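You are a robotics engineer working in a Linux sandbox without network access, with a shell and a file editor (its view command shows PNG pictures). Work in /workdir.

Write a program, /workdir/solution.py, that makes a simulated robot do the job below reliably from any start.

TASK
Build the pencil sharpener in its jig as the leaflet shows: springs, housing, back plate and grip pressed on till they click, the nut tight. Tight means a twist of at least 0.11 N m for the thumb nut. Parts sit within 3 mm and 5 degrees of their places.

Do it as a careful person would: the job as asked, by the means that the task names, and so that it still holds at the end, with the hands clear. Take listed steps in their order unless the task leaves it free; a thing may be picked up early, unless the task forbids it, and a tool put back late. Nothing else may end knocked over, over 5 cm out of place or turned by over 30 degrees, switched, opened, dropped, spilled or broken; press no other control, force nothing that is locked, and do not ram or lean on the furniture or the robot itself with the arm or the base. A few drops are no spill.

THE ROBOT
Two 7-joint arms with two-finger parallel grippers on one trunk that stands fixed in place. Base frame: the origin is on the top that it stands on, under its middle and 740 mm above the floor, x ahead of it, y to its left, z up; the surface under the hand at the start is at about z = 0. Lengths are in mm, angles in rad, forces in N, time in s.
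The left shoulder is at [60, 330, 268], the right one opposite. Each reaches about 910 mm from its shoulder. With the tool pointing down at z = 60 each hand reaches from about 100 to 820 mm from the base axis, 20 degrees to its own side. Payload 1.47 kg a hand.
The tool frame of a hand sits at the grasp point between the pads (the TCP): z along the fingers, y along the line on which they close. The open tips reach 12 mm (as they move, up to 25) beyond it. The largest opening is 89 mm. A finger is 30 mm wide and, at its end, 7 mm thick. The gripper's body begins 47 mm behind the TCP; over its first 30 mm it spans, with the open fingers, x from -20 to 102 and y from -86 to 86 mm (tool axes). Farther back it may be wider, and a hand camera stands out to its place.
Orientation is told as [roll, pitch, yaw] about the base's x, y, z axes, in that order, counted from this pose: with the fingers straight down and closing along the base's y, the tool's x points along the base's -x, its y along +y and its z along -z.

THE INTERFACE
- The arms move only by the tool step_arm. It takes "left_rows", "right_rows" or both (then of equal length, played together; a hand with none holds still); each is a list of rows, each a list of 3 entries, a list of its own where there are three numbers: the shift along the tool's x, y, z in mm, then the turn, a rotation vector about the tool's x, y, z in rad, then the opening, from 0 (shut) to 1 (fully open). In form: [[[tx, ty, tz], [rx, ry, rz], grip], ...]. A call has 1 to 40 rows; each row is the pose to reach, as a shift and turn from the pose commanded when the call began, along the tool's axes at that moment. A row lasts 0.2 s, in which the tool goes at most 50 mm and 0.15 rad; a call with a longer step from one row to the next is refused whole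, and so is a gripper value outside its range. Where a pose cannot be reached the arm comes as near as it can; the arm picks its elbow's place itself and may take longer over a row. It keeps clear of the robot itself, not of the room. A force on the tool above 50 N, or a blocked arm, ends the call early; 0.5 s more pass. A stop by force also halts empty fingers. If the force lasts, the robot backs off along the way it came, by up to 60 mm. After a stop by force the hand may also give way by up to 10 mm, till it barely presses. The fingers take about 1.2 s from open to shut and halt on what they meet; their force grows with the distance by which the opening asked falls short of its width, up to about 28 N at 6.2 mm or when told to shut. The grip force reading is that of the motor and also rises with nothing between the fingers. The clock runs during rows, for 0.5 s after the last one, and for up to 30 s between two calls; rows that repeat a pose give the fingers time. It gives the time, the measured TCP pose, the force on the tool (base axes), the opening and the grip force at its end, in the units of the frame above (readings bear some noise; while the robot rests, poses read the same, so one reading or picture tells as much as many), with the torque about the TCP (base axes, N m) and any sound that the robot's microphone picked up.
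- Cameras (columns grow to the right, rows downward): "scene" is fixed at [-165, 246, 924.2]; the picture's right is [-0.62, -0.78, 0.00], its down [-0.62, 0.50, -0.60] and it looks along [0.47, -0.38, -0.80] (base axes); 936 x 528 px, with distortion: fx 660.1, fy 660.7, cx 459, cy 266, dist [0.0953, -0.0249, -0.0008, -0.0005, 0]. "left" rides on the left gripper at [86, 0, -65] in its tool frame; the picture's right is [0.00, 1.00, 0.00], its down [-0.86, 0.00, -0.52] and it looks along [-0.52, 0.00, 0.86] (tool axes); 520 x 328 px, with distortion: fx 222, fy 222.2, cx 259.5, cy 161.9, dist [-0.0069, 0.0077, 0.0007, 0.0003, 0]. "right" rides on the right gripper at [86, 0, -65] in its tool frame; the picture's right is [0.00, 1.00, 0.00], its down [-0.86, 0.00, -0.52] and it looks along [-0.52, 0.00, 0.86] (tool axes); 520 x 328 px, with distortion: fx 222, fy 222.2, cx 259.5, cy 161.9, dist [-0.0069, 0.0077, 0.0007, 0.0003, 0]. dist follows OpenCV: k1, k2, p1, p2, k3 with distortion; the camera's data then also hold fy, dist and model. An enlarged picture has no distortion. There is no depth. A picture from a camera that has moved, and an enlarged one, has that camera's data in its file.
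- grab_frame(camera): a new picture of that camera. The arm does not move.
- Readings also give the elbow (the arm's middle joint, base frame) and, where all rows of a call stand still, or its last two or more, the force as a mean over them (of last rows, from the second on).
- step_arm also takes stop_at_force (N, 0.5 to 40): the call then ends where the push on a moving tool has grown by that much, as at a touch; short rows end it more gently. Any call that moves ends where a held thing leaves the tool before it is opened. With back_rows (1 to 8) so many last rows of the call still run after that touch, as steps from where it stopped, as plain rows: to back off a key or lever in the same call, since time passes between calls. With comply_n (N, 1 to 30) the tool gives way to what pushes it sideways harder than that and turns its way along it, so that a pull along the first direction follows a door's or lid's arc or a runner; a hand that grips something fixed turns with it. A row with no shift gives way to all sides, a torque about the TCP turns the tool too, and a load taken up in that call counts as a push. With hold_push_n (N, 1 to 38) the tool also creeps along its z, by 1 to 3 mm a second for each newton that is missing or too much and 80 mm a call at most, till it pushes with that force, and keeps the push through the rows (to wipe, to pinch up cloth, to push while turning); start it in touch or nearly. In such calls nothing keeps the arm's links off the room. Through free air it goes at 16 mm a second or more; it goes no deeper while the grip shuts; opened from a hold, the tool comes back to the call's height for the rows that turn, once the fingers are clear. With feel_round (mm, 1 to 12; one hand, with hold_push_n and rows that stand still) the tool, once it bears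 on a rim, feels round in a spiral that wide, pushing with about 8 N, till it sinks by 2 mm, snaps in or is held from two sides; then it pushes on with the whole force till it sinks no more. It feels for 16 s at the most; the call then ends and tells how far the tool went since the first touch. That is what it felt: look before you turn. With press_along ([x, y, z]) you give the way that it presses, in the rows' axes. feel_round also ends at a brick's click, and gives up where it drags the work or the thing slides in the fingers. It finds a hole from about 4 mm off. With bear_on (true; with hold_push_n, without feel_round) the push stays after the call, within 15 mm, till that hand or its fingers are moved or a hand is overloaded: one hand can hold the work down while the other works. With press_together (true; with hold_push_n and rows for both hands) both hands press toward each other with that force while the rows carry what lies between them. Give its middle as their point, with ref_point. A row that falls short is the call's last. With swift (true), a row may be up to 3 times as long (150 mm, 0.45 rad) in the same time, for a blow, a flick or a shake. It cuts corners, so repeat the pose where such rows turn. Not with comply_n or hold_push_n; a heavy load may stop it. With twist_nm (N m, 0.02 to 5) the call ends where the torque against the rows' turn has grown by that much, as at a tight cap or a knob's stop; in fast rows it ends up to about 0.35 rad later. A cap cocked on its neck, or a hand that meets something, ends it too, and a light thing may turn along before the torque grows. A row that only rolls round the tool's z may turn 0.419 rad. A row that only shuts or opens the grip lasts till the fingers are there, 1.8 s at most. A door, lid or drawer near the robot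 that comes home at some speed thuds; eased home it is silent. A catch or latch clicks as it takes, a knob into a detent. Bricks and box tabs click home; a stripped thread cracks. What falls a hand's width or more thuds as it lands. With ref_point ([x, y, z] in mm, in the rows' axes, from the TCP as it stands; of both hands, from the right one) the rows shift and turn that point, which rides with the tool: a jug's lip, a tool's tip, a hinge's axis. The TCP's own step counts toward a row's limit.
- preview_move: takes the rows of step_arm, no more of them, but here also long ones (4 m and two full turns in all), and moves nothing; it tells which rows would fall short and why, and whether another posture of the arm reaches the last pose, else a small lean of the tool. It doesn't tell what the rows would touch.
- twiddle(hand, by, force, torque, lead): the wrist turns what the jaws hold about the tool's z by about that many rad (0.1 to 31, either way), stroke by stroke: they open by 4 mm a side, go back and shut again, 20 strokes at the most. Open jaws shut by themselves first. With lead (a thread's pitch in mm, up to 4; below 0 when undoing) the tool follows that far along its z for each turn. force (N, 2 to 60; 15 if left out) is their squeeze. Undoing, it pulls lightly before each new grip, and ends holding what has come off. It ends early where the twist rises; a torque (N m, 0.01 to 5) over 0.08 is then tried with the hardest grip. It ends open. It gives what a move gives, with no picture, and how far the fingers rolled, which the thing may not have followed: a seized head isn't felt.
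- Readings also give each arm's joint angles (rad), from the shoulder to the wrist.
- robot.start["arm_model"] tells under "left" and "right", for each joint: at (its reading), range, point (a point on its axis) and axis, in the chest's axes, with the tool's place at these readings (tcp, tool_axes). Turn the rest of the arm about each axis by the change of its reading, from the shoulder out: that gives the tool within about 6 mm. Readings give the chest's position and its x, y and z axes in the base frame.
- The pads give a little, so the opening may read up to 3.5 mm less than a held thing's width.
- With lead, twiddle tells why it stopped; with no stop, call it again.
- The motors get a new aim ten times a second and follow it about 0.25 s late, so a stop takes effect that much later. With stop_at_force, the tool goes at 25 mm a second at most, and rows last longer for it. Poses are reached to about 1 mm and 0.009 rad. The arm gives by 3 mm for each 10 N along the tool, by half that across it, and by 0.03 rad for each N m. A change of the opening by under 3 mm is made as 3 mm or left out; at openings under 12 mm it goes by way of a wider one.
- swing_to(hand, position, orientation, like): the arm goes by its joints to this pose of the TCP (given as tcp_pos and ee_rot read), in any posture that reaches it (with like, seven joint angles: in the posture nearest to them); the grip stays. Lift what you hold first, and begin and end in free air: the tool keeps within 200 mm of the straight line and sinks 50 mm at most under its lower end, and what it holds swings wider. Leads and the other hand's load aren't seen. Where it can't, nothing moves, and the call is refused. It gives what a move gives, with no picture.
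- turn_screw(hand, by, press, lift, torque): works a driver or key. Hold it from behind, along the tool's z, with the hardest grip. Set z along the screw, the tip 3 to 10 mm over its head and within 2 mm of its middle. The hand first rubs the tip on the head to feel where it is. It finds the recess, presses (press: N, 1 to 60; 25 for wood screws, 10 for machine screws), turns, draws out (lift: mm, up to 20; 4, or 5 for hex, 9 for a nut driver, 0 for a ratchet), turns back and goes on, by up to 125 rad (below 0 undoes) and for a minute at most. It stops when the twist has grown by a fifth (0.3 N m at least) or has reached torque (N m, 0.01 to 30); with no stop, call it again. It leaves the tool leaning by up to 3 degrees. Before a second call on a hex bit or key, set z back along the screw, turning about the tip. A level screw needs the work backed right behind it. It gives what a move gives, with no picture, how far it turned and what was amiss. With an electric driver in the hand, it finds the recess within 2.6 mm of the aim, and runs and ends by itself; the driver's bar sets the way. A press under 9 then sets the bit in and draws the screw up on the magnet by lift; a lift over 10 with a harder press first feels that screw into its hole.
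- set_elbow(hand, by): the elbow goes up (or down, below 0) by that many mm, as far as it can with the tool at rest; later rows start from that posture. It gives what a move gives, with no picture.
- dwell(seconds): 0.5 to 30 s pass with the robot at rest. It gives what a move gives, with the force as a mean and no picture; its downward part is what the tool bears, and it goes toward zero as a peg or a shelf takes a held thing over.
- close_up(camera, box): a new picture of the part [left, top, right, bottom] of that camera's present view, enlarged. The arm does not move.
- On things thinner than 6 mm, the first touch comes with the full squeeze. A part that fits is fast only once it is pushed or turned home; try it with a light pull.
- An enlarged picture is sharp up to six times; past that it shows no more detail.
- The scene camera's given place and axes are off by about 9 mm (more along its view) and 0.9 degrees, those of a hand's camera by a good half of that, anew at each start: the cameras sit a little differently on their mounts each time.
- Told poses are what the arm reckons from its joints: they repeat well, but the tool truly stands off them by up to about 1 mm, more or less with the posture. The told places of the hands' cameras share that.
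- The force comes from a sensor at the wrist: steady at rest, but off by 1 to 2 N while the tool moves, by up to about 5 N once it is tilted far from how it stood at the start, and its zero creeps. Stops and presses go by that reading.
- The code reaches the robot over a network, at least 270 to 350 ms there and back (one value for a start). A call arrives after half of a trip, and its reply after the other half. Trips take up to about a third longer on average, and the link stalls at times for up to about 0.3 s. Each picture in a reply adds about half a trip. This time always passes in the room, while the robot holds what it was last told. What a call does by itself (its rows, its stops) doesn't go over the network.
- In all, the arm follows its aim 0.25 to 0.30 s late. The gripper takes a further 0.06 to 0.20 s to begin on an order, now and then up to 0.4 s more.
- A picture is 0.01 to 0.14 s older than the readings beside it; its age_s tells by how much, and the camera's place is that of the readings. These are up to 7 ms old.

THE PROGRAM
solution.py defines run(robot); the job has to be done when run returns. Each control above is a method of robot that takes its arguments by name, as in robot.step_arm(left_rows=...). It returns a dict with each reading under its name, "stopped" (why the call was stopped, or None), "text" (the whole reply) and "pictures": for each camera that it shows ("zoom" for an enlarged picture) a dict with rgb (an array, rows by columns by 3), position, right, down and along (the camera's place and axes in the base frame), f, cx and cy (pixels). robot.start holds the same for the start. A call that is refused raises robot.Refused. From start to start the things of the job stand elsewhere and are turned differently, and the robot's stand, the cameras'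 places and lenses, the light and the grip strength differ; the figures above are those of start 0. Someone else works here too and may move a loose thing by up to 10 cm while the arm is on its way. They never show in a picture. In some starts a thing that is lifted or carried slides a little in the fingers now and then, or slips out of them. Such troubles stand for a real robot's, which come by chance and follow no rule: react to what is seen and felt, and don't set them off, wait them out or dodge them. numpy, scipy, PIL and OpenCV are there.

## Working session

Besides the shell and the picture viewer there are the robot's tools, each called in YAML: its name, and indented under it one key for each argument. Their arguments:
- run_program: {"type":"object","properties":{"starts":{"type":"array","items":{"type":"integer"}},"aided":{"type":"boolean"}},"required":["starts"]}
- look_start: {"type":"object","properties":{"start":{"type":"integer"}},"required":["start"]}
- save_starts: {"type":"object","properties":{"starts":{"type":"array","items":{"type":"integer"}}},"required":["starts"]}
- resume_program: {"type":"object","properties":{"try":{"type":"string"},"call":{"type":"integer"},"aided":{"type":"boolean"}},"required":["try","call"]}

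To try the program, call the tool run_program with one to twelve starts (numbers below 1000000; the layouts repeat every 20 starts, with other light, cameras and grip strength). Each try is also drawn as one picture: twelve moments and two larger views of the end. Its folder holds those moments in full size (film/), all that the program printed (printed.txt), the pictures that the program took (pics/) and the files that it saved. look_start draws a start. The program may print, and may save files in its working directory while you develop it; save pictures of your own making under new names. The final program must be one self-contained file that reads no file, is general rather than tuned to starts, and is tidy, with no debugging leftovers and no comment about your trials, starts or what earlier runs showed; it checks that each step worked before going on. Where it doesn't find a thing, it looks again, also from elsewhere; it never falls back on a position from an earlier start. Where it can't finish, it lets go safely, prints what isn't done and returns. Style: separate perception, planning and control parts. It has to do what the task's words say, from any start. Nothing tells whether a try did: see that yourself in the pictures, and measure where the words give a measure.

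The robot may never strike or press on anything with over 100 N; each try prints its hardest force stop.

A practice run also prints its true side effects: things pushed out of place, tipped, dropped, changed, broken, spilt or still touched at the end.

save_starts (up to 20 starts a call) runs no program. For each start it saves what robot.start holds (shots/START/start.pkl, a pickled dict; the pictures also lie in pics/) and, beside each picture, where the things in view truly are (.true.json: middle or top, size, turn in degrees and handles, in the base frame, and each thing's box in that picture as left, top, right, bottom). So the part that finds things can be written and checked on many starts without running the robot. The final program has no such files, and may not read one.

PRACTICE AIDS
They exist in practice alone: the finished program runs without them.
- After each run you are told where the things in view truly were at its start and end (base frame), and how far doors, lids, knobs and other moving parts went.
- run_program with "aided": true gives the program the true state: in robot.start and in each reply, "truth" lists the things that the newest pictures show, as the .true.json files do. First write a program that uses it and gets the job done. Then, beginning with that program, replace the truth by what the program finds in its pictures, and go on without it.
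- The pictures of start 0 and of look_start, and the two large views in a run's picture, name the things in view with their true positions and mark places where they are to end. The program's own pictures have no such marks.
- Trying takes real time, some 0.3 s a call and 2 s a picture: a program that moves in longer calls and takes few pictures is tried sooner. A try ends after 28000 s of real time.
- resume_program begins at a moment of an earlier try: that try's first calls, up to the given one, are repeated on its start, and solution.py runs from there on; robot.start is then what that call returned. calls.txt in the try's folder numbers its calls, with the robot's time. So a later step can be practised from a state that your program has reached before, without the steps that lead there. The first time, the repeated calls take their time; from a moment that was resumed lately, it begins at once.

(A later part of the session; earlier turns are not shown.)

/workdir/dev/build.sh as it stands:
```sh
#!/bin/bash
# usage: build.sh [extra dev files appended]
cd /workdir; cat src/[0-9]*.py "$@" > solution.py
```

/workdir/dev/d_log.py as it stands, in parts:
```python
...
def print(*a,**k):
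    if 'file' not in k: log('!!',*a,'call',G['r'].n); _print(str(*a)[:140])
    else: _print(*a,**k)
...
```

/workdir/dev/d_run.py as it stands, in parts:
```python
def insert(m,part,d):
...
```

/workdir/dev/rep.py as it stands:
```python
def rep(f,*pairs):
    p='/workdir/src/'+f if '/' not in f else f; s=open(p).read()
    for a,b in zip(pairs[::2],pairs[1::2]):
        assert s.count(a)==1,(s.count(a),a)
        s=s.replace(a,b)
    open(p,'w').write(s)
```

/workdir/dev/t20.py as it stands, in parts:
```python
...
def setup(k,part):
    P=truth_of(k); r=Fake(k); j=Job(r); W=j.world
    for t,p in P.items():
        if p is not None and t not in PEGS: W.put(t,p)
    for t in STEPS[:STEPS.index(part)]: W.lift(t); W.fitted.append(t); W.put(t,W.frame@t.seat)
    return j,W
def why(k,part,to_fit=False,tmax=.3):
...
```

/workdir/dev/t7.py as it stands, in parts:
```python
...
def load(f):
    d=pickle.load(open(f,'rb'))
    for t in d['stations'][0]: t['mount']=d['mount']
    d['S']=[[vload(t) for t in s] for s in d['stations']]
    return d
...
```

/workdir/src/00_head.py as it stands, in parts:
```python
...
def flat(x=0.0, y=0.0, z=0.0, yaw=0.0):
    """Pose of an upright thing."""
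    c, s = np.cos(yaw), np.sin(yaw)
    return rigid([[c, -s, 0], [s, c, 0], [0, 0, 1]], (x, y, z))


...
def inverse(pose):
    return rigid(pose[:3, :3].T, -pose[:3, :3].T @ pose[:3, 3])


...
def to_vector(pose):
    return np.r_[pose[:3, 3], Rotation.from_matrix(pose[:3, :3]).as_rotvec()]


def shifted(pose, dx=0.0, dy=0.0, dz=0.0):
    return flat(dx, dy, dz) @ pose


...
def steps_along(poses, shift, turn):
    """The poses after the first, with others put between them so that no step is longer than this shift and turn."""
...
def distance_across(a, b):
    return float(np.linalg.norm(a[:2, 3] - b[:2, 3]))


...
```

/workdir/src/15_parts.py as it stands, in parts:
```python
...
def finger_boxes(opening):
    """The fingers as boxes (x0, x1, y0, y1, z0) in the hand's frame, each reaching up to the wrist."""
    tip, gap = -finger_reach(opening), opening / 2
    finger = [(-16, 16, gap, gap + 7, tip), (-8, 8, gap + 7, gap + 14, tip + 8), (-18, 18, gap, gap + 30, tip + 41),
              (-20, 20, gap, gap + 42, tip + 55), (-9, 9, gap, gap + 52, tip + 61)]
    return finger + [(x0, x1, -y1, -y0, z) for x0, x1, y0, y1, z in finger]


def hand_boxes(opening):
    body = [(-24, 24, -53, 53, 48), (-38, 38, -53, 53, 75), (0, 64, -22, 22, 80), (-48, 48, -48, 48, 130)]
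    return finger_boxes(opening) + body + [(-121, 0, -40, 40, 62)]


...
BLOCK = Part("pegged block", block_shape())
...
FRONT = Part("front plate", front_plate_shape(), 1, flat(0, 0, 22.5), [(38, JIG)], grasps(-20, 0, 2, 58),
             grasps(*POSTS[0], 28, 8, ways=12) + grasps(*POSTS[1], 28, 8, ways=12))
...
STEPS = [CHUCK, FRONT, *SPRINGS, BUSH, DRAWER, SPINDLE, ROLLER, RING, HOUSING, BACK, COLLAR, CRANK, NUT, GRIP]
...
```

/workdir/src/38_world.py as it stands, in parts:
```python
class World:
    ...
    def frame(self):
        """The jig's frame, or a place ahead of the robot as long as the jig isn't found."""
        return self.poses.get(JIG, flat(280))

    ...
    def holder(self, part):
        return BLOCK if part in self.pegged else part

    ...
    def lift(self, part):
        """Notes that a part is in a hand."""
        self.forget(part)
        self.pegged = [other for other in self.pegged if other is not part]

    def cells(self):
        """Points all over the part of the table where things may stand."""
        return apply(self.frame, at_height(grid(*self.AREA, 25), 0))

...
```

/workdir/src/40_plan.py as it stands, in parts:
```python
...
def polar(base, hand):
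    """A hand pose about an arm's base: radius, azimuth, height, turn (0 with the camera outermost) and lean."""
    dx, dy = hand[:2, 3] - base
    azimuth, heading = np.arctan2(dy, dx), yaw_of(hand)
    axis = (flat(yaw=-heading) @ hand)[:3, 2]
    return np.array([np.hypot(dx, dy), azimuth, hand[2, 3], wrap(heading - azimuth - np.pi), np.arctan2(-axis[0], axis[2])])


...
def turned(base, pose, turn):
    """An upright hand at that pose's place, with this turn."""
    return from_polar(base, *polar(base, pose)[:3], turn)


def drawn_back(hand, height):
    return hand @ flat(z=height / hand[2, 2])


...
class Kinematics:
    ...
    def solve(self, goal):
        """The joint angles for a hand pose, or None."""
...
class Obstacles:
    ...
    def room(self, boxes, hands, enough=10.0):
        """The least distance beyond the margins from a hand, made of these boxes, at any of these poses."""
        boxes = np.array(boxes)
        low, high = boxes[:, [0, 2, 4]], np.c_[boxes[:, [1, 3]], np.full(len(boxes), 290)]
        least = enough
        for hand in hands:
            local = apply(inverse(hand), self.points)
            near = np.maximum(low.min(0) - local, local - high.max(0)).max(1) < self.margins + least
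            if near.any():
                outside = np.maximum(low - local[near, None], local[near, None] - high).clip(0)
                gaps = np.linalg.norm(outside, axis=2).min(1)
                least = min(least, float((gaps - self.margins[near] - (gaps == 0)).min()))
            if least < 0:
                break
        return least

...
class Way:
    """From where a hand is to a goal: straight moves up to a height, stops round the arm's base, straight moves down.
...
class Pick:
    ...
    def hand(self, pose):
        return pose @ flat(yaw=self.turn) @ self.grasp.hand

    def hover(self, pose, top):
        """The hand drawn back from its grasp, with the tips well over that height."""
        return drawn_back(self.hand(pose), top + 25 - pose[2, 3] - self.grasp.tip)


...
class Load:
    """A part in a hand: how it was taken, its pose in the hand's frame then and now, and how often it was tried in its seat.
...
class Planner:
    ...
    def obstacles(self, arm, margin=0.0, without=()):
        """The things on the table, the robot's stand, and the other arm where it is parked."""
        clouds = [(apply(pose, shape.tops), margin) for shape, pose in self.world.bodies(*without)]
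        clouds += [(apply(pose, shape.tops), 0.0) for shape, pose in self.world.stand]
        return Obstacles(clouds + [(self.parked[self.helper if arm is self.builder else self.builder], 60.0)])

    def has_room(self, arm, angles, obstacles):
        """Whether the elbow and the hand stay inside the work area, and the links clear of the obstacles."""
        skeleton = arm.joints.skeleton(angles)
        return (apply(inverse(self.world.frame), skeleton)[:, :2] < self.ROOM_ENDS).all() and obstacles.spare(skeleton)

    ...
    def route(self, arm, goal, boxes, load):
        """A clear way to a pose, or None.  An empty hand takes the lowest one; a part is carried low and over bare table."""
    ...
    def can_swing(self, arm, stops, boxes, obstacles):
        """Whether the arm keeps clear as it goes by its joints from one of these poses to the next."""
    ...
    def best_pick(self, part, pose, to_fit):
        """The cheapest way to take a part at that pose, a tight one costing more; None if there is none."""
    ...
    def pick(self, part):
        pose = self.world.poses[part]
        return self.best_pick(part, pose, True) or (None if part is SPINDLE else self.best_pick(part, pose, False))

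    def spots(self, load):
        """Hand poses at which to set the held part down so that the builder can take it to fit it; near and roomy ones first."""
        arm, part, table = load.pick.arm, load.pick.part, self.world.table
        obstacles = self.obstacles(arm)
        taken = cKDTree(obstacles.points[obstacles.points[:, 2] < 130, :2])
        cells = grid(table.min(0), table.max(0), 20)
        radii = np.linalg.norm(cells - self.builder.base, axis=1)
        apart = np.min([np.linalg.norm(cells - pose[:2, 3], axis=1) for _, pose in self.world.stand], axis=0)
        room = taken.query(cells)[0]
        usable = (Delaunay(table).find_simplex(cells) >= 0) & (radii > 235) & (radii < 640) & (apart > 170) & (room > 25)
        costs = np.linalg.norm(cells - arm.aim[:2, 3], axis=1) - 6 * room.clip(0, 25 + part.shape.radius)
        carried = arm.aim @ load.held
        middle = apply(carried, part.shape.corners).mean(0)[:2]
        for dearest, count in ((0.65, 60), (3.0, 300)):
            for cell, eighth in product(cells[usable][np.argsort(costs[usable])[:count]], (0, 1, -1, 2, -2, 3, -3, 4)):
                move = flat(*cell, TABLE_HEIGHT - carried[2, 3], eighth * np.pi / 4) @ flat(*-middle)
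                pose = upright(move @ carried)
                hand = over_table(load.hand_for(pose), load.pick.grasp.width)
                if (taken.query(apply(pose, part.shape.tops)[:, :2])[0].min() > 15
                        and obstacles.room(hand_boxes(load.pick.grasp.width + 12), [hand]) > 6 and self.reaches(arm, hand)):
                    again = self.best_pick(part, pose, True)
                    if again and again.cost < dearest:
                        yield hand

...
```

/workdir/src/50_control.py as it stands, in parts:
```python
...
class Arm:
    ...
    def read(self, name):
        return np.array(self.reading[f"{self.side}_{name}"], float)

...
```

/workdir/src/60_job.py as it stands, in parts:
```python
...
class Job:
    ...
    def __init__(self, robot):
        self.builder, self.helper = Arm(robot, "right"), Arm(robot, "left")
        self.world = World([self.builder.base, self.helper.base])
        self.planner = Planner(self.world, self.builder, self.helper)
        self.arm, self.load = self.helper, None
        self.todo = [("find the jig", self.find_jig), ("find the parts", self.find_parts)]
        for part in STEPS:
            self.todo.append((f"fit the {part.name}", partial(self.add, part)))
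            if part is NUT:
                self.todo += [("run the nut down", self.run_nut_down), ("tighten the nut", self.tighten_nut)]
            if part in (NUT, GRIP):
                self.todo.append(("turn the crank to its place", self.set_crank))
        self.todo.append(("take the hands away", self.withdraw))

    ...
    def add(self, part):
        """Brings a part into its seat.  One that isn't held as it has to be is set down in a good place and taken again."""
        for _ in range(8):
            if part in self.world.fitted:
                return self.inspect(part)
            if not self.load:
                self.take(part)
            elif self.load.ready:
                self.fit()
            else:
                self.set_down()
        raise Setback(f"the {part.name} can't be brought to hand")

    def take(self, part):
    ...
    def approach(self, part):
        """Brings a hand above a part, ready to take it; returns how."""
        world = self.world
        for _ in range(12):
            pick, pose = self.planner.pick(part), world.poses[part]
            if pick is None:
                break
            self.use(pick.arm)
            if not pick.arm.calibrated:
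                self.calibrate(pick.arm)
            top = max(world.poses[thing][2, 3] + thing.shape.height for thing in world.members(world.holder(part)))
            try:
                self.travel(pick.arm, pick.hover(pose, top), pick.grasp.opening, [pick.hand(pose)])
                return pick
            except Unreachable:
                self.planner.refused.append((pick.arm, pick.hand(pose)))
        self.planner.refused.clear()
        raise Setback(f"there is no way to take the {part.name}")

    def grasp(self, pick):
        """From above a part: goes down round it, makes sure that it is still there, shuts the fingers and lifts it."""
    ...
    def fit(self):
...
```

```bash
cd /workdir; cat dev/rep.py; python - <<'E'
import sys; sys.path.insert(0,'dev'); from rep import rep
rep('15_parts.py','[(-121, 0, -40, 40, 62)]','[(-104, 0, -40, 40, 67), (-122, 0, -40, 40, 84)]')
rep('38_world.py','''    def cells(self):''','''    def foreseen(self, part):
        """The world as it will be when this part's turn has come."""
        later = copy(self)
        later.fitted = STEPS[:STEPS.index(part)]
        later.poses = {**self.poses, **{other: self.frame @ other.seat for other in later.fitted}}
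        return later

    def cells(self):''')
rep('40_plan.py','''    def spots(self, load):''','''    def ahead(self, part):
        """The planner for the time when this part's turn has come."""
        later = copy(self)
        later.world = self.world.foreseen(part)
        return later

    def hemmed_in(self, part):
        """Whether a part that stands by the builder's base is much easier to take now than with more built next to it."""
        if self.world.holder(part) is BLOCK or distance_across(self.world.poses.get(part, self.world.frame), flat(*self.builder.base)) > 150:
            return False
        now, later = self.pick(part), self.ahead(part).pick(part)
        return now is not None and (later is None or later.cost > now.cost + 1)

    def spots(self, load):''',
'''        carried = arm.aim @ load.held
''','''        carried, later = arm.aim @ load.held, self.ahead(part)
''',
'again = self.best_pick(part, pose, True)','again = later.best_pick(part, pose, True)')
rep('60_job.py','''        for part in STEPS:
            self.todo.append((f"fit the {part.name}", partial(self.add, part)))
''','''        for part in STEPS:
            self.todo.append((f"fit the {part.name}", partial(self.add, part)))
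''',
'''            if not self.load:
                self.take(part)
            elif self.load.ready:
                self.fit()
''','''            if not self.load:
                self.take(next(filter(self.planner.hemmed_in, STEPS[STEPS.index(part) + 1:]), part))
            elif self.load.pick.part is part and self.load.ready:
                self.fit()
''','for _ in range(8):\n            if part in self.world.fitted','for _ in range(12):\n            if part in self.world.fitted')
E
dev/build.sh; (time python dev/fake.py 9 12 7) > /tmp/f1.txt 2>&1 & (cd /workdir; time python dev/fake.py 5 6 18 ) > /tmp/f2.txt 2>&1; wait; cat /tmp/f1.txt /tmp/f2.txt
```

```text
def rep(f,*pairs):
    p='/workdir/src/'+f if '/' not in f else f; s=open(p).read()
    for a,b in zip(pairs[::2],pairs[1::2]):
        assert s.count(a)==1,(s.count(a),a)
        s=s.replace(a,b)
    open(p,'w').write(s)
9 calls 458 t 990 cpu 18 | cal6 | bush:FETCH r r89 t0.0 l0.5/12 w16 c2.4 | chuck:FETCH r r315 t-1.2 l0/0 w5 c1.3 | front plate:FETCH r r477 t0.2 l0/0 w8 c0.7 | ring gear:FETCH r r130 t-0.1 l0.3/12 w42 c0.9 | collar:FETCH r r134 t0.0 l0.3/12 w18 c0.9
12 calls 466 t 1018 cpu 24 | cal6 | collar:FETCH r r89 t0.0 l0.5/12 w18 c2.4 | chuck:FETCH r r224 t-0.6 l0/0 w5 c0.9 | bush:FETCH r r132 t0.0 l0.3/12 w16 c0.9 | ring gear:FETCH r r110 t0.0 l0.3/12 w42 c0.9 | thumb nut:FETCH r r102 t0.0 l0.45/13 w24 c1.4
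Setback in 'fit the front plate': the right arm can't get to any of the places.
Setback in 'fit the front plate': the right arm can't get to any of the places.
Setback in 'fit the front plate': the right arm can't get to any of the places.
Setback in 'fit the front plate': the right arm can't get to any of the places.
Setback in 'fit the front plate': the right arm can't get to any of the places.
Setback in 'fit the front plate': the right arm can't get to any of the places.
Setback in 'fit the front plate': the right arm can't get to any of the places.
7 calls 404 t 889 cpu 87 | cal6 | chuck:FETCH r r373 t-0.5 l0/0 w5 c0.8 | front plate:FETCH r r551 t-0.1 l0/0 w8 c0.7 | STUCK can't fit the front plate | ring gear:FETCH r r103 t0.1 l0.3/12 w42 c0.9 | thumb nut:FETCH r r82 t0.0 l0.5/6 w24 c4.9 | grip:FETCH r r99 t0.0 l0.3/7 w17 c1.5

real	2m9.777s
user	2m7.445s
sys	0m0.735s
5 calls 412 t 914 cpu 16 | cal6 | chuck:fit r r324 t-1.0 l0.0/0.0 w46 c0.9 | drawer:fit r r414 t-1.9 l0.0/0.0 w46 c2.1 | ring gear:FETCH r r122 t0.6 l0.3/12 w42 c1.1 | collar:FETCH r r166 t0.0 l0.15/8 w18 c0.4 | crank:FETCH r r162 t-0.6 l0.15/8 w18 c0.6 | thumb nut:FETCH r r95 t0.0 l0.5/12 w24 c2.1
6 calls 489 t 1062 cpu 18 | cal6 | chuck:FETCH r r285 t-1.5 l0/0 w5 c1.4 | front plate:FETCH r r478 t-0.2 l0/0 w8 c0.7 | bush:FETCH r r109 t0.3 l0.3/12 w16 c1.0 | drawer:FETCH r r352 t-1.7 l0.3/12 w46 c1.3 | ring gear:FETCH r r142 t-0.0 l0.15/8 w42 c0.5 | collar:FETCH r r150 t0.0 l0.15/8 w18 c0.4 | crank:FETCH r r114 t0.0 l0.3/12 w5 c1.6
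18 calls 443 t 970 cpu 21 | cal6 | chuck:FETCH r r230 t-0.3 l0/0 w5 c0.8 | front plate:fit r r449 t-1.2 l0.0/0.0 w58 c1.7 | bush:FETCH r r106 t0.0 l0.3/12 w16 c0.9 | drawer:fit r r329 t-1.1 l0.0/0.0 w46 c1.2 | ring gear:FETCH r r117 t0.4 l0.3/12 w56 c1.0 | collar:FETCH r r93 t0.0 l0.5/12 w18 c2.1 | crank:fit r r187 t-0.4 l0.0/0.0 w18 c0.9

real	0m55.758s
user	0m53.843s
sys	0m0.406s
```

```bash
cd /workdir; cat > dev/t21.py <<'E'
import sys
sys.argv=sys.argv[:1]
exec(open('/workdir/dev/t20.py').read().split("if __name__=='__main__':\n    why")[0])
j,W=setup(7,FRONT); pl=j.planner
print('jig',to_vector(W.frame),'front',to_vector(W.poses[FRONT]))
print({t.name:p[:2,3].round() for t,p in W.poses.items()})
for tf in (True,False):
    p=pl.best_pick(FRONT,W.poses[FRONT],tf); h=p.hand(W.poses[FRONT]); print(tf,p.arm.side,p.grasp,p.cost,polar(p.arm.base,h),h[:3,3])
    arm=j.builder; arm.aim=turned(arm.base,W.frame@flat(z=150),0)
    goal=p.hover(W.poses[FRONT],58); boxes=hand_boxes(p.grasp.opening)
    ob=pl.obstacles(arm,12.)
    for tucked in(False,True):
      for level in (100,150,220,290):
        way=Way(arm,goal,level+20,tucked)
        print(tucked,level,ob.room(boxes,steps_along(way.descent,30,.3)),ob.room(boxes,way.stops),pl.can_swing(arm,way.stops,boxes,ob))
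E
python dev/t21.py
```

```text
jig [246.1 -70.1   0.4   0.   -0.   -0. ] front [160.4 220.4   0.4   0.    0.    0.2]
{'front plate': array([160., 220.]), 'bush': array([ 284., -141.]), 'drawer': array([ 67., 123.]), 'ring gear': array([  71., -223.]), 'housing': array([356., 307.]), 'back plate': array([293., 157.]), 'collar': array([ 222., -189.]), 'crank': array([ 260., -234.]), 'grip': array([ 139., -388.]), 'thumb nut': array([  74., -403.]), 'spindle': array([ 404., -209.]), 'roller': array([ 383., -259.]), 'spring 1': array([ 365., -301.]), 'spring 2': array([ 348., -342.]), 'pegged block': array([ 377., -273.]), 'leaflet': array([558.,  30.]), 'jig': array([246., -70.]), 'chuck': array([246., -70.])}Traceback (most recent call last):
  File "/workdir/dev/t21.py", line 8, in <module>
    p=pl.best_pick(FRONT,W.poses[FRONT],tf); h=p.hand(W.poses[FRONT]); print(tf,p.arm.side,p.grasp,p.cost,polar(p.arm.base,h),h[:3,3])
                                               ^^^^^^
AttributeError: 'NoneType' object has no attribute 'hand'
```

look_start:
  start: 7

```text
time_s: 0.0
left_tcp_pos: [377.8, 102.0, 335.0]
left_ee_rot: [0.0, 0.0, -0.002]
left_ft_force: [0.0, 0.0, 0.0]
left_ft_torque: [0.0, 0.0, 0.0]
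left_grip_width: 88.8
left_gripper_force: 0.1
left_joint angles: [0.764, -0.3, -0.12, 2.04, -0.037, 1.4, -2.487]
left_elbow: [38.0, 359.9, 562.8]
right_tcp_pos: [449.5, -306.4, 257.6]
right_ee_rot: [0.0, 0.0, 0.0]
right_ft_force: [0.0, 0.0, 0.0]
right_ft_torque: [0.0, 0.0, 0.0]
right_grip_width: 88.8
right_gripper_force: 0.0
right_joint angles: [1.251, -0.585, -0.986, 2.22, -0.497, 1.306, -2.648]
right_elbow: [58.0, -473.9, 527.9]
chest position: [0.1, -0.1, 267.9]
chest axes: [[1.0, -0.0004, 0.0], [0.0004, 1.0, 0.0], [0.0, 0.0, 1.0]]
pictures: runs/041_start7/pics/000_scene.png, runs/041_start7/pics/000_right.png, runs/041_start7/pics/000_left.png
```

View /workdir/runs/041_start7/pics/000_scene.png

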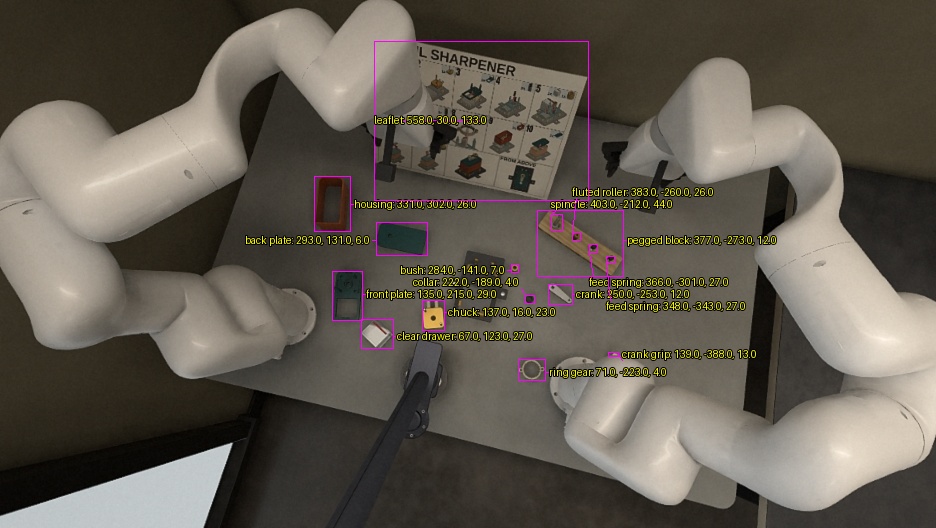

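```bash
cd /workdir; cat > dev/t21.py <<'E'
import sys
sys.argv=sys.argv[:1]
exec(open('/workdir/dev/t20.py').read().split("if __name__=='__main__':\n    why")[0])
j,W=setup(7,FRONT); pl=j.planner
why(7,FRONT,True,4)
p=pl.best_pick(FRONT,W.poses[FRONT],False); h=p.hand(W.poses[FRONT]); print(p.arm.side,p.grasp,p.cost,polar(p.arm.base,h),h[:3,3])
arm=j.builder; arm.aim=drawn_back(h,35); held=inverse(h)@W.poses[FRONT]; W.lift(FRONT); load=Load(p,held,held)
S=list(islice(pl.spots(load),12)); print(len(S))
boxes=hand_boxes(8)+[load.box]; ob=pl.obstacles(arm,12.)
for g in S[:4]:
    goal=shifted(g,dz=20); print(polar(arm.base,goal),goal[:3,3],pl.route(arm,goal,boxes,load))
    for tucked in(False,True):
      for level in (60,100,150,220,290):
        way=Way(arm,goal,level+40,tucked)
        print(tucked,level,ob.room(boxes,steps_along(way.rise,30,.3)),ob.room(boxes,steps_along(way.descent,30,.3)),[round(ob.room(boxes,[s]),1) for s in way.stops],pl.can_swing(arm,way.stops,boxes,ob),[pl.has_room(arm,arm.joints.solve(s),ob) for s in way.stops if arm.joints.solve(s) is not None])
E
python dev/t21.py
```

```text
== 7 front plate [559.6   1.4   0.4   2.   -0. ]
{'front plate': array([0., 0.])}
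0.0 0.0 12.0 turn -1.21 c0.3 True {'stand': 2.6}
0.0 0.0 12.0 turn 1.93 c1.3 True {'stand': 2.6}
right Grasp(x=16.5, y=-16.5, tip=28, width=8, yaw=4.1887902047863905, aside=0, lean=0, gape=12) 0.7236992168157173 [551.    1.4  53.1  -0.1  -0. ] [180.  207.7  53.1]
12
[530.5   1.3  73.1  -0.1  -0. ] [192.9 183.5  73.1] None
False 60 -0.858635481831513 1.3273280482150973 [-0.9, 1.3] False [True, True]
False 100 -0.858635481831513 10.0 [-0.9, 10.0] False [True, True]
False 150 -0.858635481831513 10.0 [-0.9, 10.0] False [True, True]
False 220 -0.8586354818315556 10.0 [-0.9, 10.0] False [True, True]
False 290 -0.8586354818315627 10.0 [-3.8, 7.6] False [True, True]
True 60 -0.858635481831513 1.3273280482150973 [-0.9, 10.0, 10.0, 1.3] False [True, True]
True 100 -0.858635481831513 10.0 [-0.9, 10.0, 10.0, 10.0] False [True, True, True, True]
True 150 -0.858635481831513 10.0 [-0.9, 10.0, 10.0, 10.0] False [True, True, True, True]
True 220 -0.8586354818315556 10.0 [-0.9, 10.0, 10.0, 10.0] False [True, True, True, True]
True 290 -0.8586354818315627 10.0 [-3.8, 10.0, 10.0, 7.6] False [True, True, True, True]
[512.6   1.3  73.1  -0.9  -0. ] [177.4 168.9  73.1] None
False 60 -0.858635481831513 10.0 [-0.9, 10.0] False [True, True]
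False 100 -0.858635481831513 10.0 [-0.9, 10.0] False [True, True]
False 150 -0.858635481831513 10.0 [-0.9, 10.0] False [True, True]
False 220 -0.8586354818315556 10.0 [-0.9, 10.0] False [True, True]
False 290 -0.8586354818315627 10.0 [-3.8, 10.0] False [True, True]
True 60 -0.858635481831513 10.0 [-0.9, 10.0, 10.0, 10.0] False [True, True]
True 100 -0.858635481831513 10.0 [-0.9, 10.0, 10.0, 10.0] False [True, True, True, True]
True 150 -0.858635481831513 10.0 [-0.9, 10.0, 10.0, 10.0] False [True, True, True, True]
True 220 -0.8586354818315556 10.0 [-0.9, 10.0, 10.0, 10.0] False [True, True, True, True]
True 290 -0.8586354818315627 10.0 [-3.8, 10.0, 10.0, 10.0] False [True, True, True, True]
[555.1   1.3  73.1  -0.   -0. ] [212.9 203.5  73.1] None
False 60 -0.858635481831513 10.0 [-0.9, 10.0] False [True, True]
False 100 -0.858635481831513 10.0 [-0.9, 10.0] False [True, True]
False 150 -0.858635481831513 10.0 [-0.9, 10.0] False [True, True]
False 220 -0.8586354818315556 10.0 [-0.9, 10.0] False [True, True]
False 290 -0.8586354818315627 -6.158927253397557 [-3.8, -20.0] False [True, True]
True 60 -0.858635481831513 10.0 [-0.9, 10.0, 10.0, 10.0] False [True, True]
True 100 -0.858635481831513 10.0 [-0.9, 10.0, 10.0, 10.0] False [True, True, True, True]
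True 150 -0.858635481831513 10.0 [-0.9, 10.0, 10.0, 10.0] False [True, True, True, True]
True 220 -0.8586354818315556 10.0 [-0.9, 10.0, 10.0, 10.0] False [True, True, True, True]
True 290 -0.8586354818315627 -6.158927253397557 [-3.8, 10.0, 10.0, -20.0] False [True, True, True, True]
[536.9   1.3  73.1  -0.8  -0. ] [197.4 188.9  73.1] None
False 60 -0.858635481831513 10.0 [-0.9, 10.0] False [True, True]
False 100 -0.858635481831513 10.0 [-0.9, 10.0] False [True, True]
False 150 -0.858635481831513 10.0 [-0.9, 10.0] False [True, True]
False 220 -0.8586354818315556 10.0 [-0.9, 10.0] False [True, True]
False 290 -0.8586354818315627 10.0 [-3.8, 0.3] False [True, True]
True 60 -0.858635481831513 10.0 [-0.9, 10.0, 10.0, 10.0] False [True, True]
True 100 -0.858635481831513 10.0 [-0.9, 10.0, 10.0, 10.0] False [True, True, True, True]
True 150 -0.858635481831513 10.0 [-0.9, 10.0, 10.0, 10.0] False [True, True, True, True]
True 220 -0.8586354818315556 10.0 [-0.9, 10.0, 10.0, 10.0] False [True, True, True, True]
True 290 -0.8586354818315627 10.0 [-3.8, 10.0, 10.0, 0.3] False [True, True, True, True]
```

```bash
cd /workdir; python - <<'E'
import sys; sys.path.insert(0,'dev'); from rep import rep
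rep('40_plan.py','''        """The least distance beyond the margins from a hand, made of these boxes, at any of these poses."""
        boxes = np.array(boxes)
        low, high = boxes[:, [0, 2, 4]], np.c_[boxes[:, [1, 3]], np.full(len(boxes), 290)]
''','''        """The least distance beyond the margins from a hand at any of these poses; its boxes are taller than any thing."""
        boxes = np.array(boxes)
        low, high = boxes[:, [0, 2, 4]], boxes[:, [1, 3, 4]] + (0, 0, 150)
''')
rep('15_parts.py',"in the hand's frame, each reaching up to the wrist.","in the hand's frame.")
E
dev/build.sh; (time python dev/fake.py 7 0 1 2 3 13 ) > /tmp/f1.txt 2>&1 & (cd /workdir; time python dev/fake.py 15 17 19 9 12 ) > /tmp/f2.txt 2>&1; wait; cat /tmp/f1.txt /tmp/f2.txt
```

```text
7 calls 429 t 942 cpu 32 | cal6 | chuck:FETCH r r373 t-0.5 l0/0 w5 c0.8 | front plate:FETCH r r551 t-0.1 l0/0 w8 c0.7 | ring gear:FETCH r r103 t0.1 l0.3/12 w42 c0.9 | thumb nut:FETCH r r82 t0.0 l0.5/6 w24 c4.9 | grip:FETCH r r99 t0.0 l0.3/7 w17 c1.5
0 calls 382 t 841 cpu 7 | cal6 | collar:FETCH r r173 t0.3 l0.15/8 w18 c0.5 | thumb nut:FETCH r r163 t0.0 l0.15/8 w24 c0.4
1 calls 425 t 932 cpu 15 | cal6 | chuck:FETCH r r308 t0.2 l0/0 w5 c0.7 | front plate:FETCH r r569 t-0.2 l0/0 w8 c0.8 | ring gear:FETCH r r124 t0.5 l0.3/12 w42 c1.0 | collar:FETCH r r157 t0.0 l0.15/8 w18 c0.4 | thumb nut:FETCH r r144 t0.0 l0.15/8 w24 c0.4
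2 calls 438 t 961 cpu 14 | cal6 | chuck:FETCH r r185 t0.1 l0/0 w5 c0.7 | bush:FETCH r r127 t0.0 l0.3/12 w16 c0.9 | drawer:fit r r283 t-1.0 l0.0/0.0 w46 c1.2 | ring gear:FETCH r r172 t-0.1 l0.15/8 w42 c0.5 | collar:FETCH r r170 t0.0 l0.15/8 w18 c0.4 | crank:FETCH r r106 t-0.4 l0.3/12 w18 c1.0
3 calls 468 t 1015 cpu 12 | cal6 | front plate:FETCH r r737 t2.0 l0.15/8 w8 c1.6 | bush:FETCH r r600 t-2.1 l0.15/8 w16 c1.0 | ring gear:FETCH r r493 t-1.7 l0/0 w56 c0.4 | cal6 | housing:FETCH l r467 t-1.2 l0/0 w58 c3.3 | crank:FETCH l r280 t-2.2 l0.6/14 w5 c6.1
13 calls 390 t 858 cpu 15 | cal6 | collar:FETCH r r137 t-0.0 l0.3/12 w18 c0.9 | crank:FETCH r r141 t0.1 l0.15/8 w5 c1.2

real	1m36.417s
user	1m31.537s
sys	0m1.198s
15 calls 398 t 886 cpu 16 | cal6 | bush:FETCH r r128 t0.0 l0.3/12 w16 c0.9 | ring gear:FETCH r r171 t-0.0 l0.15/8 w42 c0.5 | collar:FETCH r r120 t0.8 l0.3/12 w18 c1.1
17 calls 414 t 915 cpu 14 | cal6 | ring gear:FETCH r r147 t-0.1 l0.15/8 w42 c0.5 | collar:FETCH r r168 t0.0 l0.15/8 w18 c0.4 | crank:FETCH r r115 t0.1 l0.3/12 w5 c1.6 | grip:FETCH r r166 t0.0 l0.15/8 w17 c0.4
19 calls 416 t 912 cpu 21 | cal6 | chuck:FETCH r r378 t-0.1 l0/0 w5 c0.7 | spindle:fit r r361 t-2.0 l0.0/0.0 w8 c1.3 | collar:FETCH r r117 t0.5 l0.3/12 w18 c1.0 | crank:FETCH r r104 t-0.0 l0.3/12 w5 c1.6 | thumb nut:FETCH r r109 t0.0 l0.3/12 w24 c0.9
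9 calls 458 t 990 cpu 18 | cal6 | bush:FETCH r r89 t0.0 l0.5/12 w16 c2.4 | chuck:FETCH r r315 t-1.2 l0/0 w5 c1.3 | front plate:FETCH r r477 t0.2 l0/0 w8 c0.7 | ring gear:FETCH r r130 t-0.1 l0.3/12 w42 c0.9 | collar:FETCH r r134 t0.0 l0.3/12 w18 c0.9
12 calls 466 t 1018 cpu 18 | cal6 | collar:FETCH r r89 t0.0 l0.5/12 w18 c2.4 | chuck:FETCH r r224 t-0.6 l0/0 w5 c0.9 | bush:FETCH r r132 t0.0 l0.3/12 w16 c0.9 | ring gear:FETCH r r110 t0.0 l0.3/12 w42 c0.9 | thumb nut:FETCH r r102 t0.0 l0.45/13 w24 c1.4

real	1m28.425s
user	1m24.041s
sys	0m0.300s
```

```bash
cd /workdir; dev/build.sh dev/d_log.py
```

```text
(no output)
```

run_program:
  starts: [7,12,14,9,3,8]
  aided: true

```text
start 7: the program ran to its end; ended at 1341 s after 746 calls; force stops 0; side effects: none; picture: runs/042_start7/film.png
truly, at the start (base frame, mm): chuck middle [137.0, 16.0, 23.0], turned -72.0 degrees; front plate middle [135.0, 215.0, 29.0], turned -78.0 degrees; bush middle [284.0, -141.0, 7.0], turned -81.0 degrees; spindle middle [403.0, -212.0, 44.0], turned -113.0 degrees; fluted roller middle [383.0, -260.0, 26.0], turned -113.0 degrees; ring gear middle [71.0, -223.0, 4.0], turned -74.0 degrees; clear drawer middle [67.0, 123.0, 27.0], turned -119.0 degrees; collar middle [222.0, -189.0, 4.0], turned -129.0 degrees; crank middle [250.0, -253.0, 12.0], turned -117.0 degrees; feed spring middle [366.0, -301.0, 27.0], turned -113.0 degrees; feed spring middle [348.0, -343.0, 27.0], turned -113.0 degrees; housing middle [331.0, 302.0, 26.0], turned -78.0 degrees; back plate middle [293.0, 131.0, 6.0], turned 1.0 degrees; crank grip middle [139.0, -388.0, 13.0], turned -95.0 degrees; pegged block middle [377.0, -273.0, 12.0], turned -113.0 degrees; leaflet middle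 [558.0, 30.0, 133.0], turned -90.0 degrees
truly, at the end (base frame, mm): chuck middle [254.0, -70.0, 33.0], turned -90.0 degrees; front plate middle [221.0, -70.0, 52.0], turned -90.0 degrees; bush middle [247.0, -70.0, 38.0], turned -100.0 degrees; spindle middle [243.0, -70.0, 77.0], turned -180.0 degrees; fluted roller middle [236.0, -70.0, 64.0], turned -99.0 degrees; collar middle [246.0, -70.0, 95.0], turned -162.0 degrees; crank middle [224.0, -70.0, 111.0], turned 179.0 degrees; feed spring middle [263.0, -53.0, 46.0], turned -160.0 degrees; housing middle [221.0, -70.0, 57.0], turned -90.0 degrees; back plate middle [221.0, -70.0, 86.0], turned -90.0 degrees; thumb nut middle [245.0, -70.0, 115.0], turned 133.0 degrees; crank grip middle [199.0, -69.0, 120.0], turned -109.0 degrees; leaflet middle [558.0, 30.0, 133.0], turned -90.0 degrees; pegged block middle [377.0, -274.0, 12.0], turned -113.0 degrees
Setback in 'fit the grip': the grip isn't where it was.
The sharpener is built.

start 12: the program ran to its end; ended at 149 s after 93 calls; force stops 0; side effects: cs collar is still touched; picture: runs/042_start12/film.png
truly, at the start (base frame, mm): chuck middle [95.0, -82.0, 23.0], turned -69.0 degrees; front plate middle [197.0, 123.0, 29.0], turned -73.0 degrees; bush middle [102.0, -201.0, 7.0], turned -123.0 degrees; spindle middle [299.0, -312.0, 44.0], turned -95.0 degrees; fluted roller middle [294.0, -363.0, 26.0], turned -95.0 degrees; ring gear middle [148.0, -403.0, 4.0], turned -55.0 degrees; clear drawer middle [189.0, -55.0, 27.0], turned -88.0 degrees; collar middle [135.0, -285.0, 4.0], turned -92.0 degrees; crank middle [208.0, -493.0, 12.0], turned -87.0 degrees; feed spring middle [290.0, -408.0, 27.0], turned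 -95.0 degrees; feed spring middle [286.0, -453.0, 27.0], turned -95.0 degrees; housing middle [297.0, 240.0, 26.0], turned -121.0 degrees; back plate middle [320.0, -42.0, 6.0], turned 11.0 degrees; thumb nut middle [73.0, -432.0, 7.0], turned -121.0 degrees; crank grip middle [159.0, -502.0, 13.0], turned -58.0 degrees; leaflet middle [489.0, -76.0, 133.0], turned -95.0 degrees
truly, at the end (base frame, mm): chuck middle [95.0, -82.0, 23.0], turned -69.0 degrees; front plate middle [197.0, 123.0, 29.0], turned -73.0 degrees; bush middle [102.0, -201.0, 7.0], turned -123.0 degrees; ring gear middle [148.0, -403.0, 4.0], turned -55.0 degrees; clear drawer middle [189.0, -55.0, 27.0], turned -88.0 degrees; collar middle [136.0, -286.0, 6.0], turned -89.0 degrees; crank middle [208.0, -493.0, 12.0], turned -87.0 degrees; feed spring middle [286.0, -453.0, 27.0], turned -95.0 degrees; housing middle [297.0, 240.0, 26.0], turned -121.0 degrees; back plate middle [320.0, -42.0, 6.0], turned 11.0 degrees; thumb nut middle [73.0, -432.0, 7.0], turned -121.0 degrees; crank grip middle [159.0, -502.0, 13.0], turned -58.0 degrees; pegged block middle [293.0, -378.0, 12.0], turned -95.0 degrees; leaflet middle [489.0, -76.0, 133.0], turned -95.0 degrees
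Setback in 'fit the chuck': a move of the right arm ended early: stopped in row 1 (right hand): the force on the tool changed by as much as 
Setback in 'fit the chuck': a move of the right arm ended early: stopped in row 1 (right hand): the arm was blocked (hand on the robot's bod
Setback in 'fit the chuck': a move of the right arm ended early: the arm fell short.
Setback in 'fit the chuck': a move of the right arm ended early: the arm fell short.
Setback in 'fit the chuck': a move of the right arm ended early: the arm fell short.
Setback in 'fit the chuck': a move of the right arm ended early: the arm fell short.
Setback in 'fit the chuck': a move of the right arm ended early: the arm fell short.
Stopped: can't fit the chuck

start 14: the program ran to its end; ended at 1303 s after 754 calls; force stops 0; side effects: none; picture: runs/042_start14/film.png
truly, at the start (base frame, mm): chuck middle [129.0, -24.0, 23.0], turned -82.0 degrees; front plate middle [129.0, 113.0, 29.0], turned -96.0 degrees; bush middle [154.0, -90.0, 7.0], turned -122.0 degrees; spindle middle [321.0, -275.0, 44.0], turned -76.0 degrees; fluted roller middle [333.0, -326.0, 26.0], turned -76.0 degrees; ring gear middle [118.0, -207.0, 4.0], turned -47.0 degrees; clear drawer middle [208.0, -4.0, 27.0], turned -102.0 degrees; collar middle [231.0, -319.0, 4.0], turned -68.0 degrees; feed spring middle [344.0, -369.0, 27.0], turned -76.0 degrees; feed spring middle [355.0, -413.0, 27.0], turned -76.0 degrees; housing middle [268.0, 279.0, 26.0], turned -92.0 degrees; back plate middle [304.0, 63.0, 6.0], turned -12.0 degrees; thumb nut middle [243.0, -503.0, 7.0], turned -128.0 degrees; crank grip middle [426.0, -454.0, 13.0], turned -118.0 degrees; leaflet middle [528.0, -58.0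, 133.0], turned -98.0 degrees; pegged block middle [337.0, -340.0, 12.0], turned -76.0 degrees
truly, at the end (base frame, mm): chuck middle [304.0, -120.0, 33.0], turned -90.0 degrees; front plate middle [271.0, -120.0, 52.0], turned -90.0 degrees; spindle middle [293.0, -120.0, 77.0], turned 178.0 degrees; fluted roller middle [286.0, -119.0, 64.0], turned -61.0 degrees; collar middle [296.0, -120.0, 95.0], turned -79.0 degrees; crank middle [274.0, -121.0, 111.0], turned -179.0 degrees; feed spring middle [313.0, -103.0, 46.0], turned -113.0 degrees; feed spring middle [279.0, -136.0, 46.0], turned -108.0 degrees; housing middle [271.0, -120.0, 57.0], turned -90.0 degrees; back plate middle [271.0, -120.0, 86.0], turned -90.0 degrees; thumb nut middle [295.0, -120.0, 115.0], turned 134.0 degrees; crank grip middle [249.0, -121.0, 120.0], turned -110.0 degrees; leaflet middle [528.0, -58.0, 133.0], turned -98.0 degrees; pegged block middle [337.0, -340.0, 12.0], turned -76.0 degrees
Setback in 'fit the chuck': the chuck isn't where it was.
Setback in 'fit the back plate': the back plate has slid in the fingers.
Setback in 'fit the back plate': the back plate has slid in the fingers.
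The sharpener is built.

start 9: the program ran to its end; ended at 1438 s after 833 calls; force stops 0; side effects: none; picture: runs/042_start9/film.png
truly, at the start (base frame, mm): chuck middle [125.0, -40.0, 23.0], turned -82.0 degrees; front plate middle [188.0, 111.0, 29.0], turned -98.0 degrees; bush middle [124.0, -271.0, 7.0], turned -87.0 degrees; spindle middle [308.0, -315.0, 44.0], turned -81.0 degrees; fluted roller middle [316.0, -365.0, 26.0], turned -81.0 degrees; ring gear middle [167.0, -411.0, 4.0], turned -40.0 degrees; clear drawer middle [177.0, 31.0, 27.0], turned -91.0 degrees; collar middle [193.0, -294.0, 4.0], turned -94.0 degrees; crank middle [211.0, -529.0, 12.0], turned -89.0 degrees; feed spring middle [323.0, -410.0, 27.0], turned -81.0 degrees; feed spring middle [329.0, -454.0, 27.0], turned -81.0 degrees; housing middle [163.0, 212.0, 26.0], turned -104.0 degrees; back plate middle [283.0, -21.0, 6.0], turned -21.0 degrees; thumb nut middle [337.0, -526.0, 7.0], turned -91.0 degrees; crank grip middle [153.0, -578.0, 13.0], turned -79.0 degrees; leaflet middle [516.0, -199.0, 133.0], turned -81.0 degrees
truly, at the end (base frame, mm): chuck middle [255.0, -170.0, 33.0], turned -90.0 degrees; front plate middle [221.0, -170.0, 52.0], turned -90.0 degrees; spindle middle [243.0, -171.0, 77.0], turned 179.0 degrees; fluted roller middle [236.0, -171.0, 64.0], turned -56.0 degrees; collar middle [246.0, -171.0, 95.0], turned 152.0 degrees; crank middle [224.0, -171.0, 111.0], turned 180.0 degrees; feed spring middle [263.0, -154.0, 46.0], turned -111.0 degrees; housing middle [221.0, -170.0, 57.0], turned -91.0 degrees; back plate middle [221.0, -170.0, 86.0], turned -91.0 degrees; thumb nut middle [245.0, -171.0, 115.0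], turned 169.0 degrees; crank grip middle [199.0, -170.0, 119.0], turned -11.0 degrees; leaflet middle [516.0, -199.0, 133.0], turned -81.0 degrees; pegged block middle [318.0, -381.0, 12.0], turned -81.0 degrees
Setback in 'fit the bush': the part slipped out of the fingers.
Setback in 'fit the housing': the housing has slid in the fingers.
The sharpener is built.

start 3: the program ran to its end; ended at 233 s after 122 calls; force stops 0; side effects: none; picture: runs/042_start3/film.png
truly, at the start (base frame, mm): chuck middle [252.0, 318.0, 23.0], turned -142.0 degrees; front plate middle [505.0, 284.0, 29.0], turned -137.0 degrees; bush middle [144.0, 262.0, 7.0], turned -142.0 degrees; spindle middle [192.0, -9.0, 44.0], turned -122.0 degrees; fluted roller middle [164.0, -53.0, 26.0], turned -122.0 degrees; ring gear middle [48.0, 163.0, 4.0], turned -94.0 degrees; clear drawer middle [296.0, 243.0, 27.0], turned -98.0 degrees; collar middle [166.0, 62.0, 4.0], turned -124.0 degrees; crank middle [-35.0, 91.0, 12.0], turned -103.0 degrees; feed spring middle [140.0, -91.0, 27.0], turned -122.0 degrees; feed spring middle [116.0, -129.0, 27.0], turned -122.0 degrees; housing middle [520.0, 411.0, 26.0], turned -150.0 degrees; back plate middle [413.0, 197.0, 6.0], turned -11.0 degrees; thumb nut middle [-90.0, -119.0, 7.0], turned -143.0 degrees; crank grip middle [13.0, -145.0, 13.0], turned -169.0 degrees; leaflet middle [535.0, 36.0, 133.0], turned -142.0 degrees
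truly, at the end (base frame, mm): chuck middle [252.0, 318.0, 23.0], turned -142.0 degrees; front plate middle [505.0, 284.0, 29.0], turned -137.0 degrees; bush middle [144.0, 262.0, 7.0], turned -142.0 degrees; spindle middle [192.0, -9.0, 44.0], turned -122.0 degrees; fluted roller middle [164.0, -53.0, 26.0], turned -122.0 degrees; ring gear middle [48.0, 163.0, 4.0], turned -94.0 degrees; clear drawer middle [296.0, 243.0, 27.0], turned -98.0 degrees; collar middle [166.0, 62.0, 4.0], turned -124.0 degrees; crank middle [-35.0, 91.0, 12.0], turned -103.0 degrees; feed spring middle [140.0, -91.0, 27.0], turned -122.0 degrees; feed spring middle [116.0, -129.0, 27.0], turned -122.0 degrees; housing middle [520.0, 411.0, 26.0], turned -150.0 degrees; back plate middle [413.0, 197.0, 6.0], turned -11.0 degrees; thumb nut middle [-90.0, -119.0, 7.0], turned -143.0 degrees; crank grip middle [13.0, -145.0, 13.0], turned -169.0 degrees; leaflet middle [535.0, 36.0, 133.0], turned -142.0 degrees
Setback in 'find the parts': a swing of the right arm ended early: stopped (right hand): the arm was blocked; the commanded pose is now the 
Setback in 'find the parts': a swing of the right arm ended early: stopped (right hand): the arm was blocked; the commanded pose is now the 
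Setback in 'find the parts': a swing of the right arm ended early: stopped (right hand): the arm was blocked (forearm on something outside);
Setback in 'find the parts': a swing of the right arm ended early: stopped (right hand): the arm was blocked; the commanded pose is now the 
Setback in 'find the parts': a swing of the right arm ended early: stopped (right hand): the arm was blocked; the commanded pose is now the 
Setback in 'find the parts': a swing of the right arm ended early: stopped (right hand): the arm was blocked; the commanded pose is now the 
Setback in 'find the parts': a swing of the right arm ended early: stopped (right hand): the arm was blocked; the commanded pose is now the 
Stopped: can't find the parts

start 8: the program ran to its end; ended at 1219 s after 688 calls; force stops 0; side effects: none; picture: runs/042_start8/film.png
truly, at the start (base frame, mm): chuck middle [169.0, -10.0, 23.0], turned -91.0 degrees; front plate middle [211.0, 184.0, 29.0], turned -73.0 degrees; bush middle [147.0, -149.0, 7.0], turned -54.0 degrees; spindle middle [312.0, -240.0, 44.0], turned -79.0 degrees; fluted roller middle [321.0, -291.0, 26.0], turned -79.0 degrees; ring gear middle [137.0, -243.0, 4.0], turned -51.0 degrees; clear drawer middle [173.0, 70.0, 27.0], turned -118.0 degrees; collar middle [253.0, -303.0, 4.0], turned -107.0 degrees; feed spring middle [330.0, -335.0, 27.0], turned -79.0 degrees; feed spring middle [338.0, -379.0, 27.0], turned -79.0 degrees; housing middle [278.0, 280.0, 26.0], turned -88.0 degrees; back plate middle [310.0, 41.0, 6.0], turned -3.0 degrees; crank grip middle [327.0, -499.0, 13.0], turned -56.0 degrees; leaflet middle [524.0, -123.0, 133.0], turned -84.0 degrees; pegged block middle [324.0, -305.0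, 12.0], turned -79.0 degrees
truly, at the end (base frame, mm): chuck middle [305.0, -120.0, 33.0], turned -90.0 degrees; front plate middle [271.0, -120.0, 52.0], turned -90.0 degrees; collar middle [296.0, -120.0, 95.0], turned -121.0 degrees; crank middle [274.0, -120.0, 112.0], turned 180.0 degrees; housing middle [271.0, -120.0, 57.0], turned -90.0 degrees; back plate middle [271.0, -120.0, 86.0], turned -90.0 degrees; thumb nut middle [295.0, -120.0, 115.0], turned -158.0 degrees; crank grip middle [249.0, -120.0, 120.0], turned -27.0 degrees; leaflet middle [524.0, -123.0, 133.0], turned -84.0 degrees; pegged block middle [324.0, -306.0, 12.0], turned -79.0 degrees
The sharpener is built.
```

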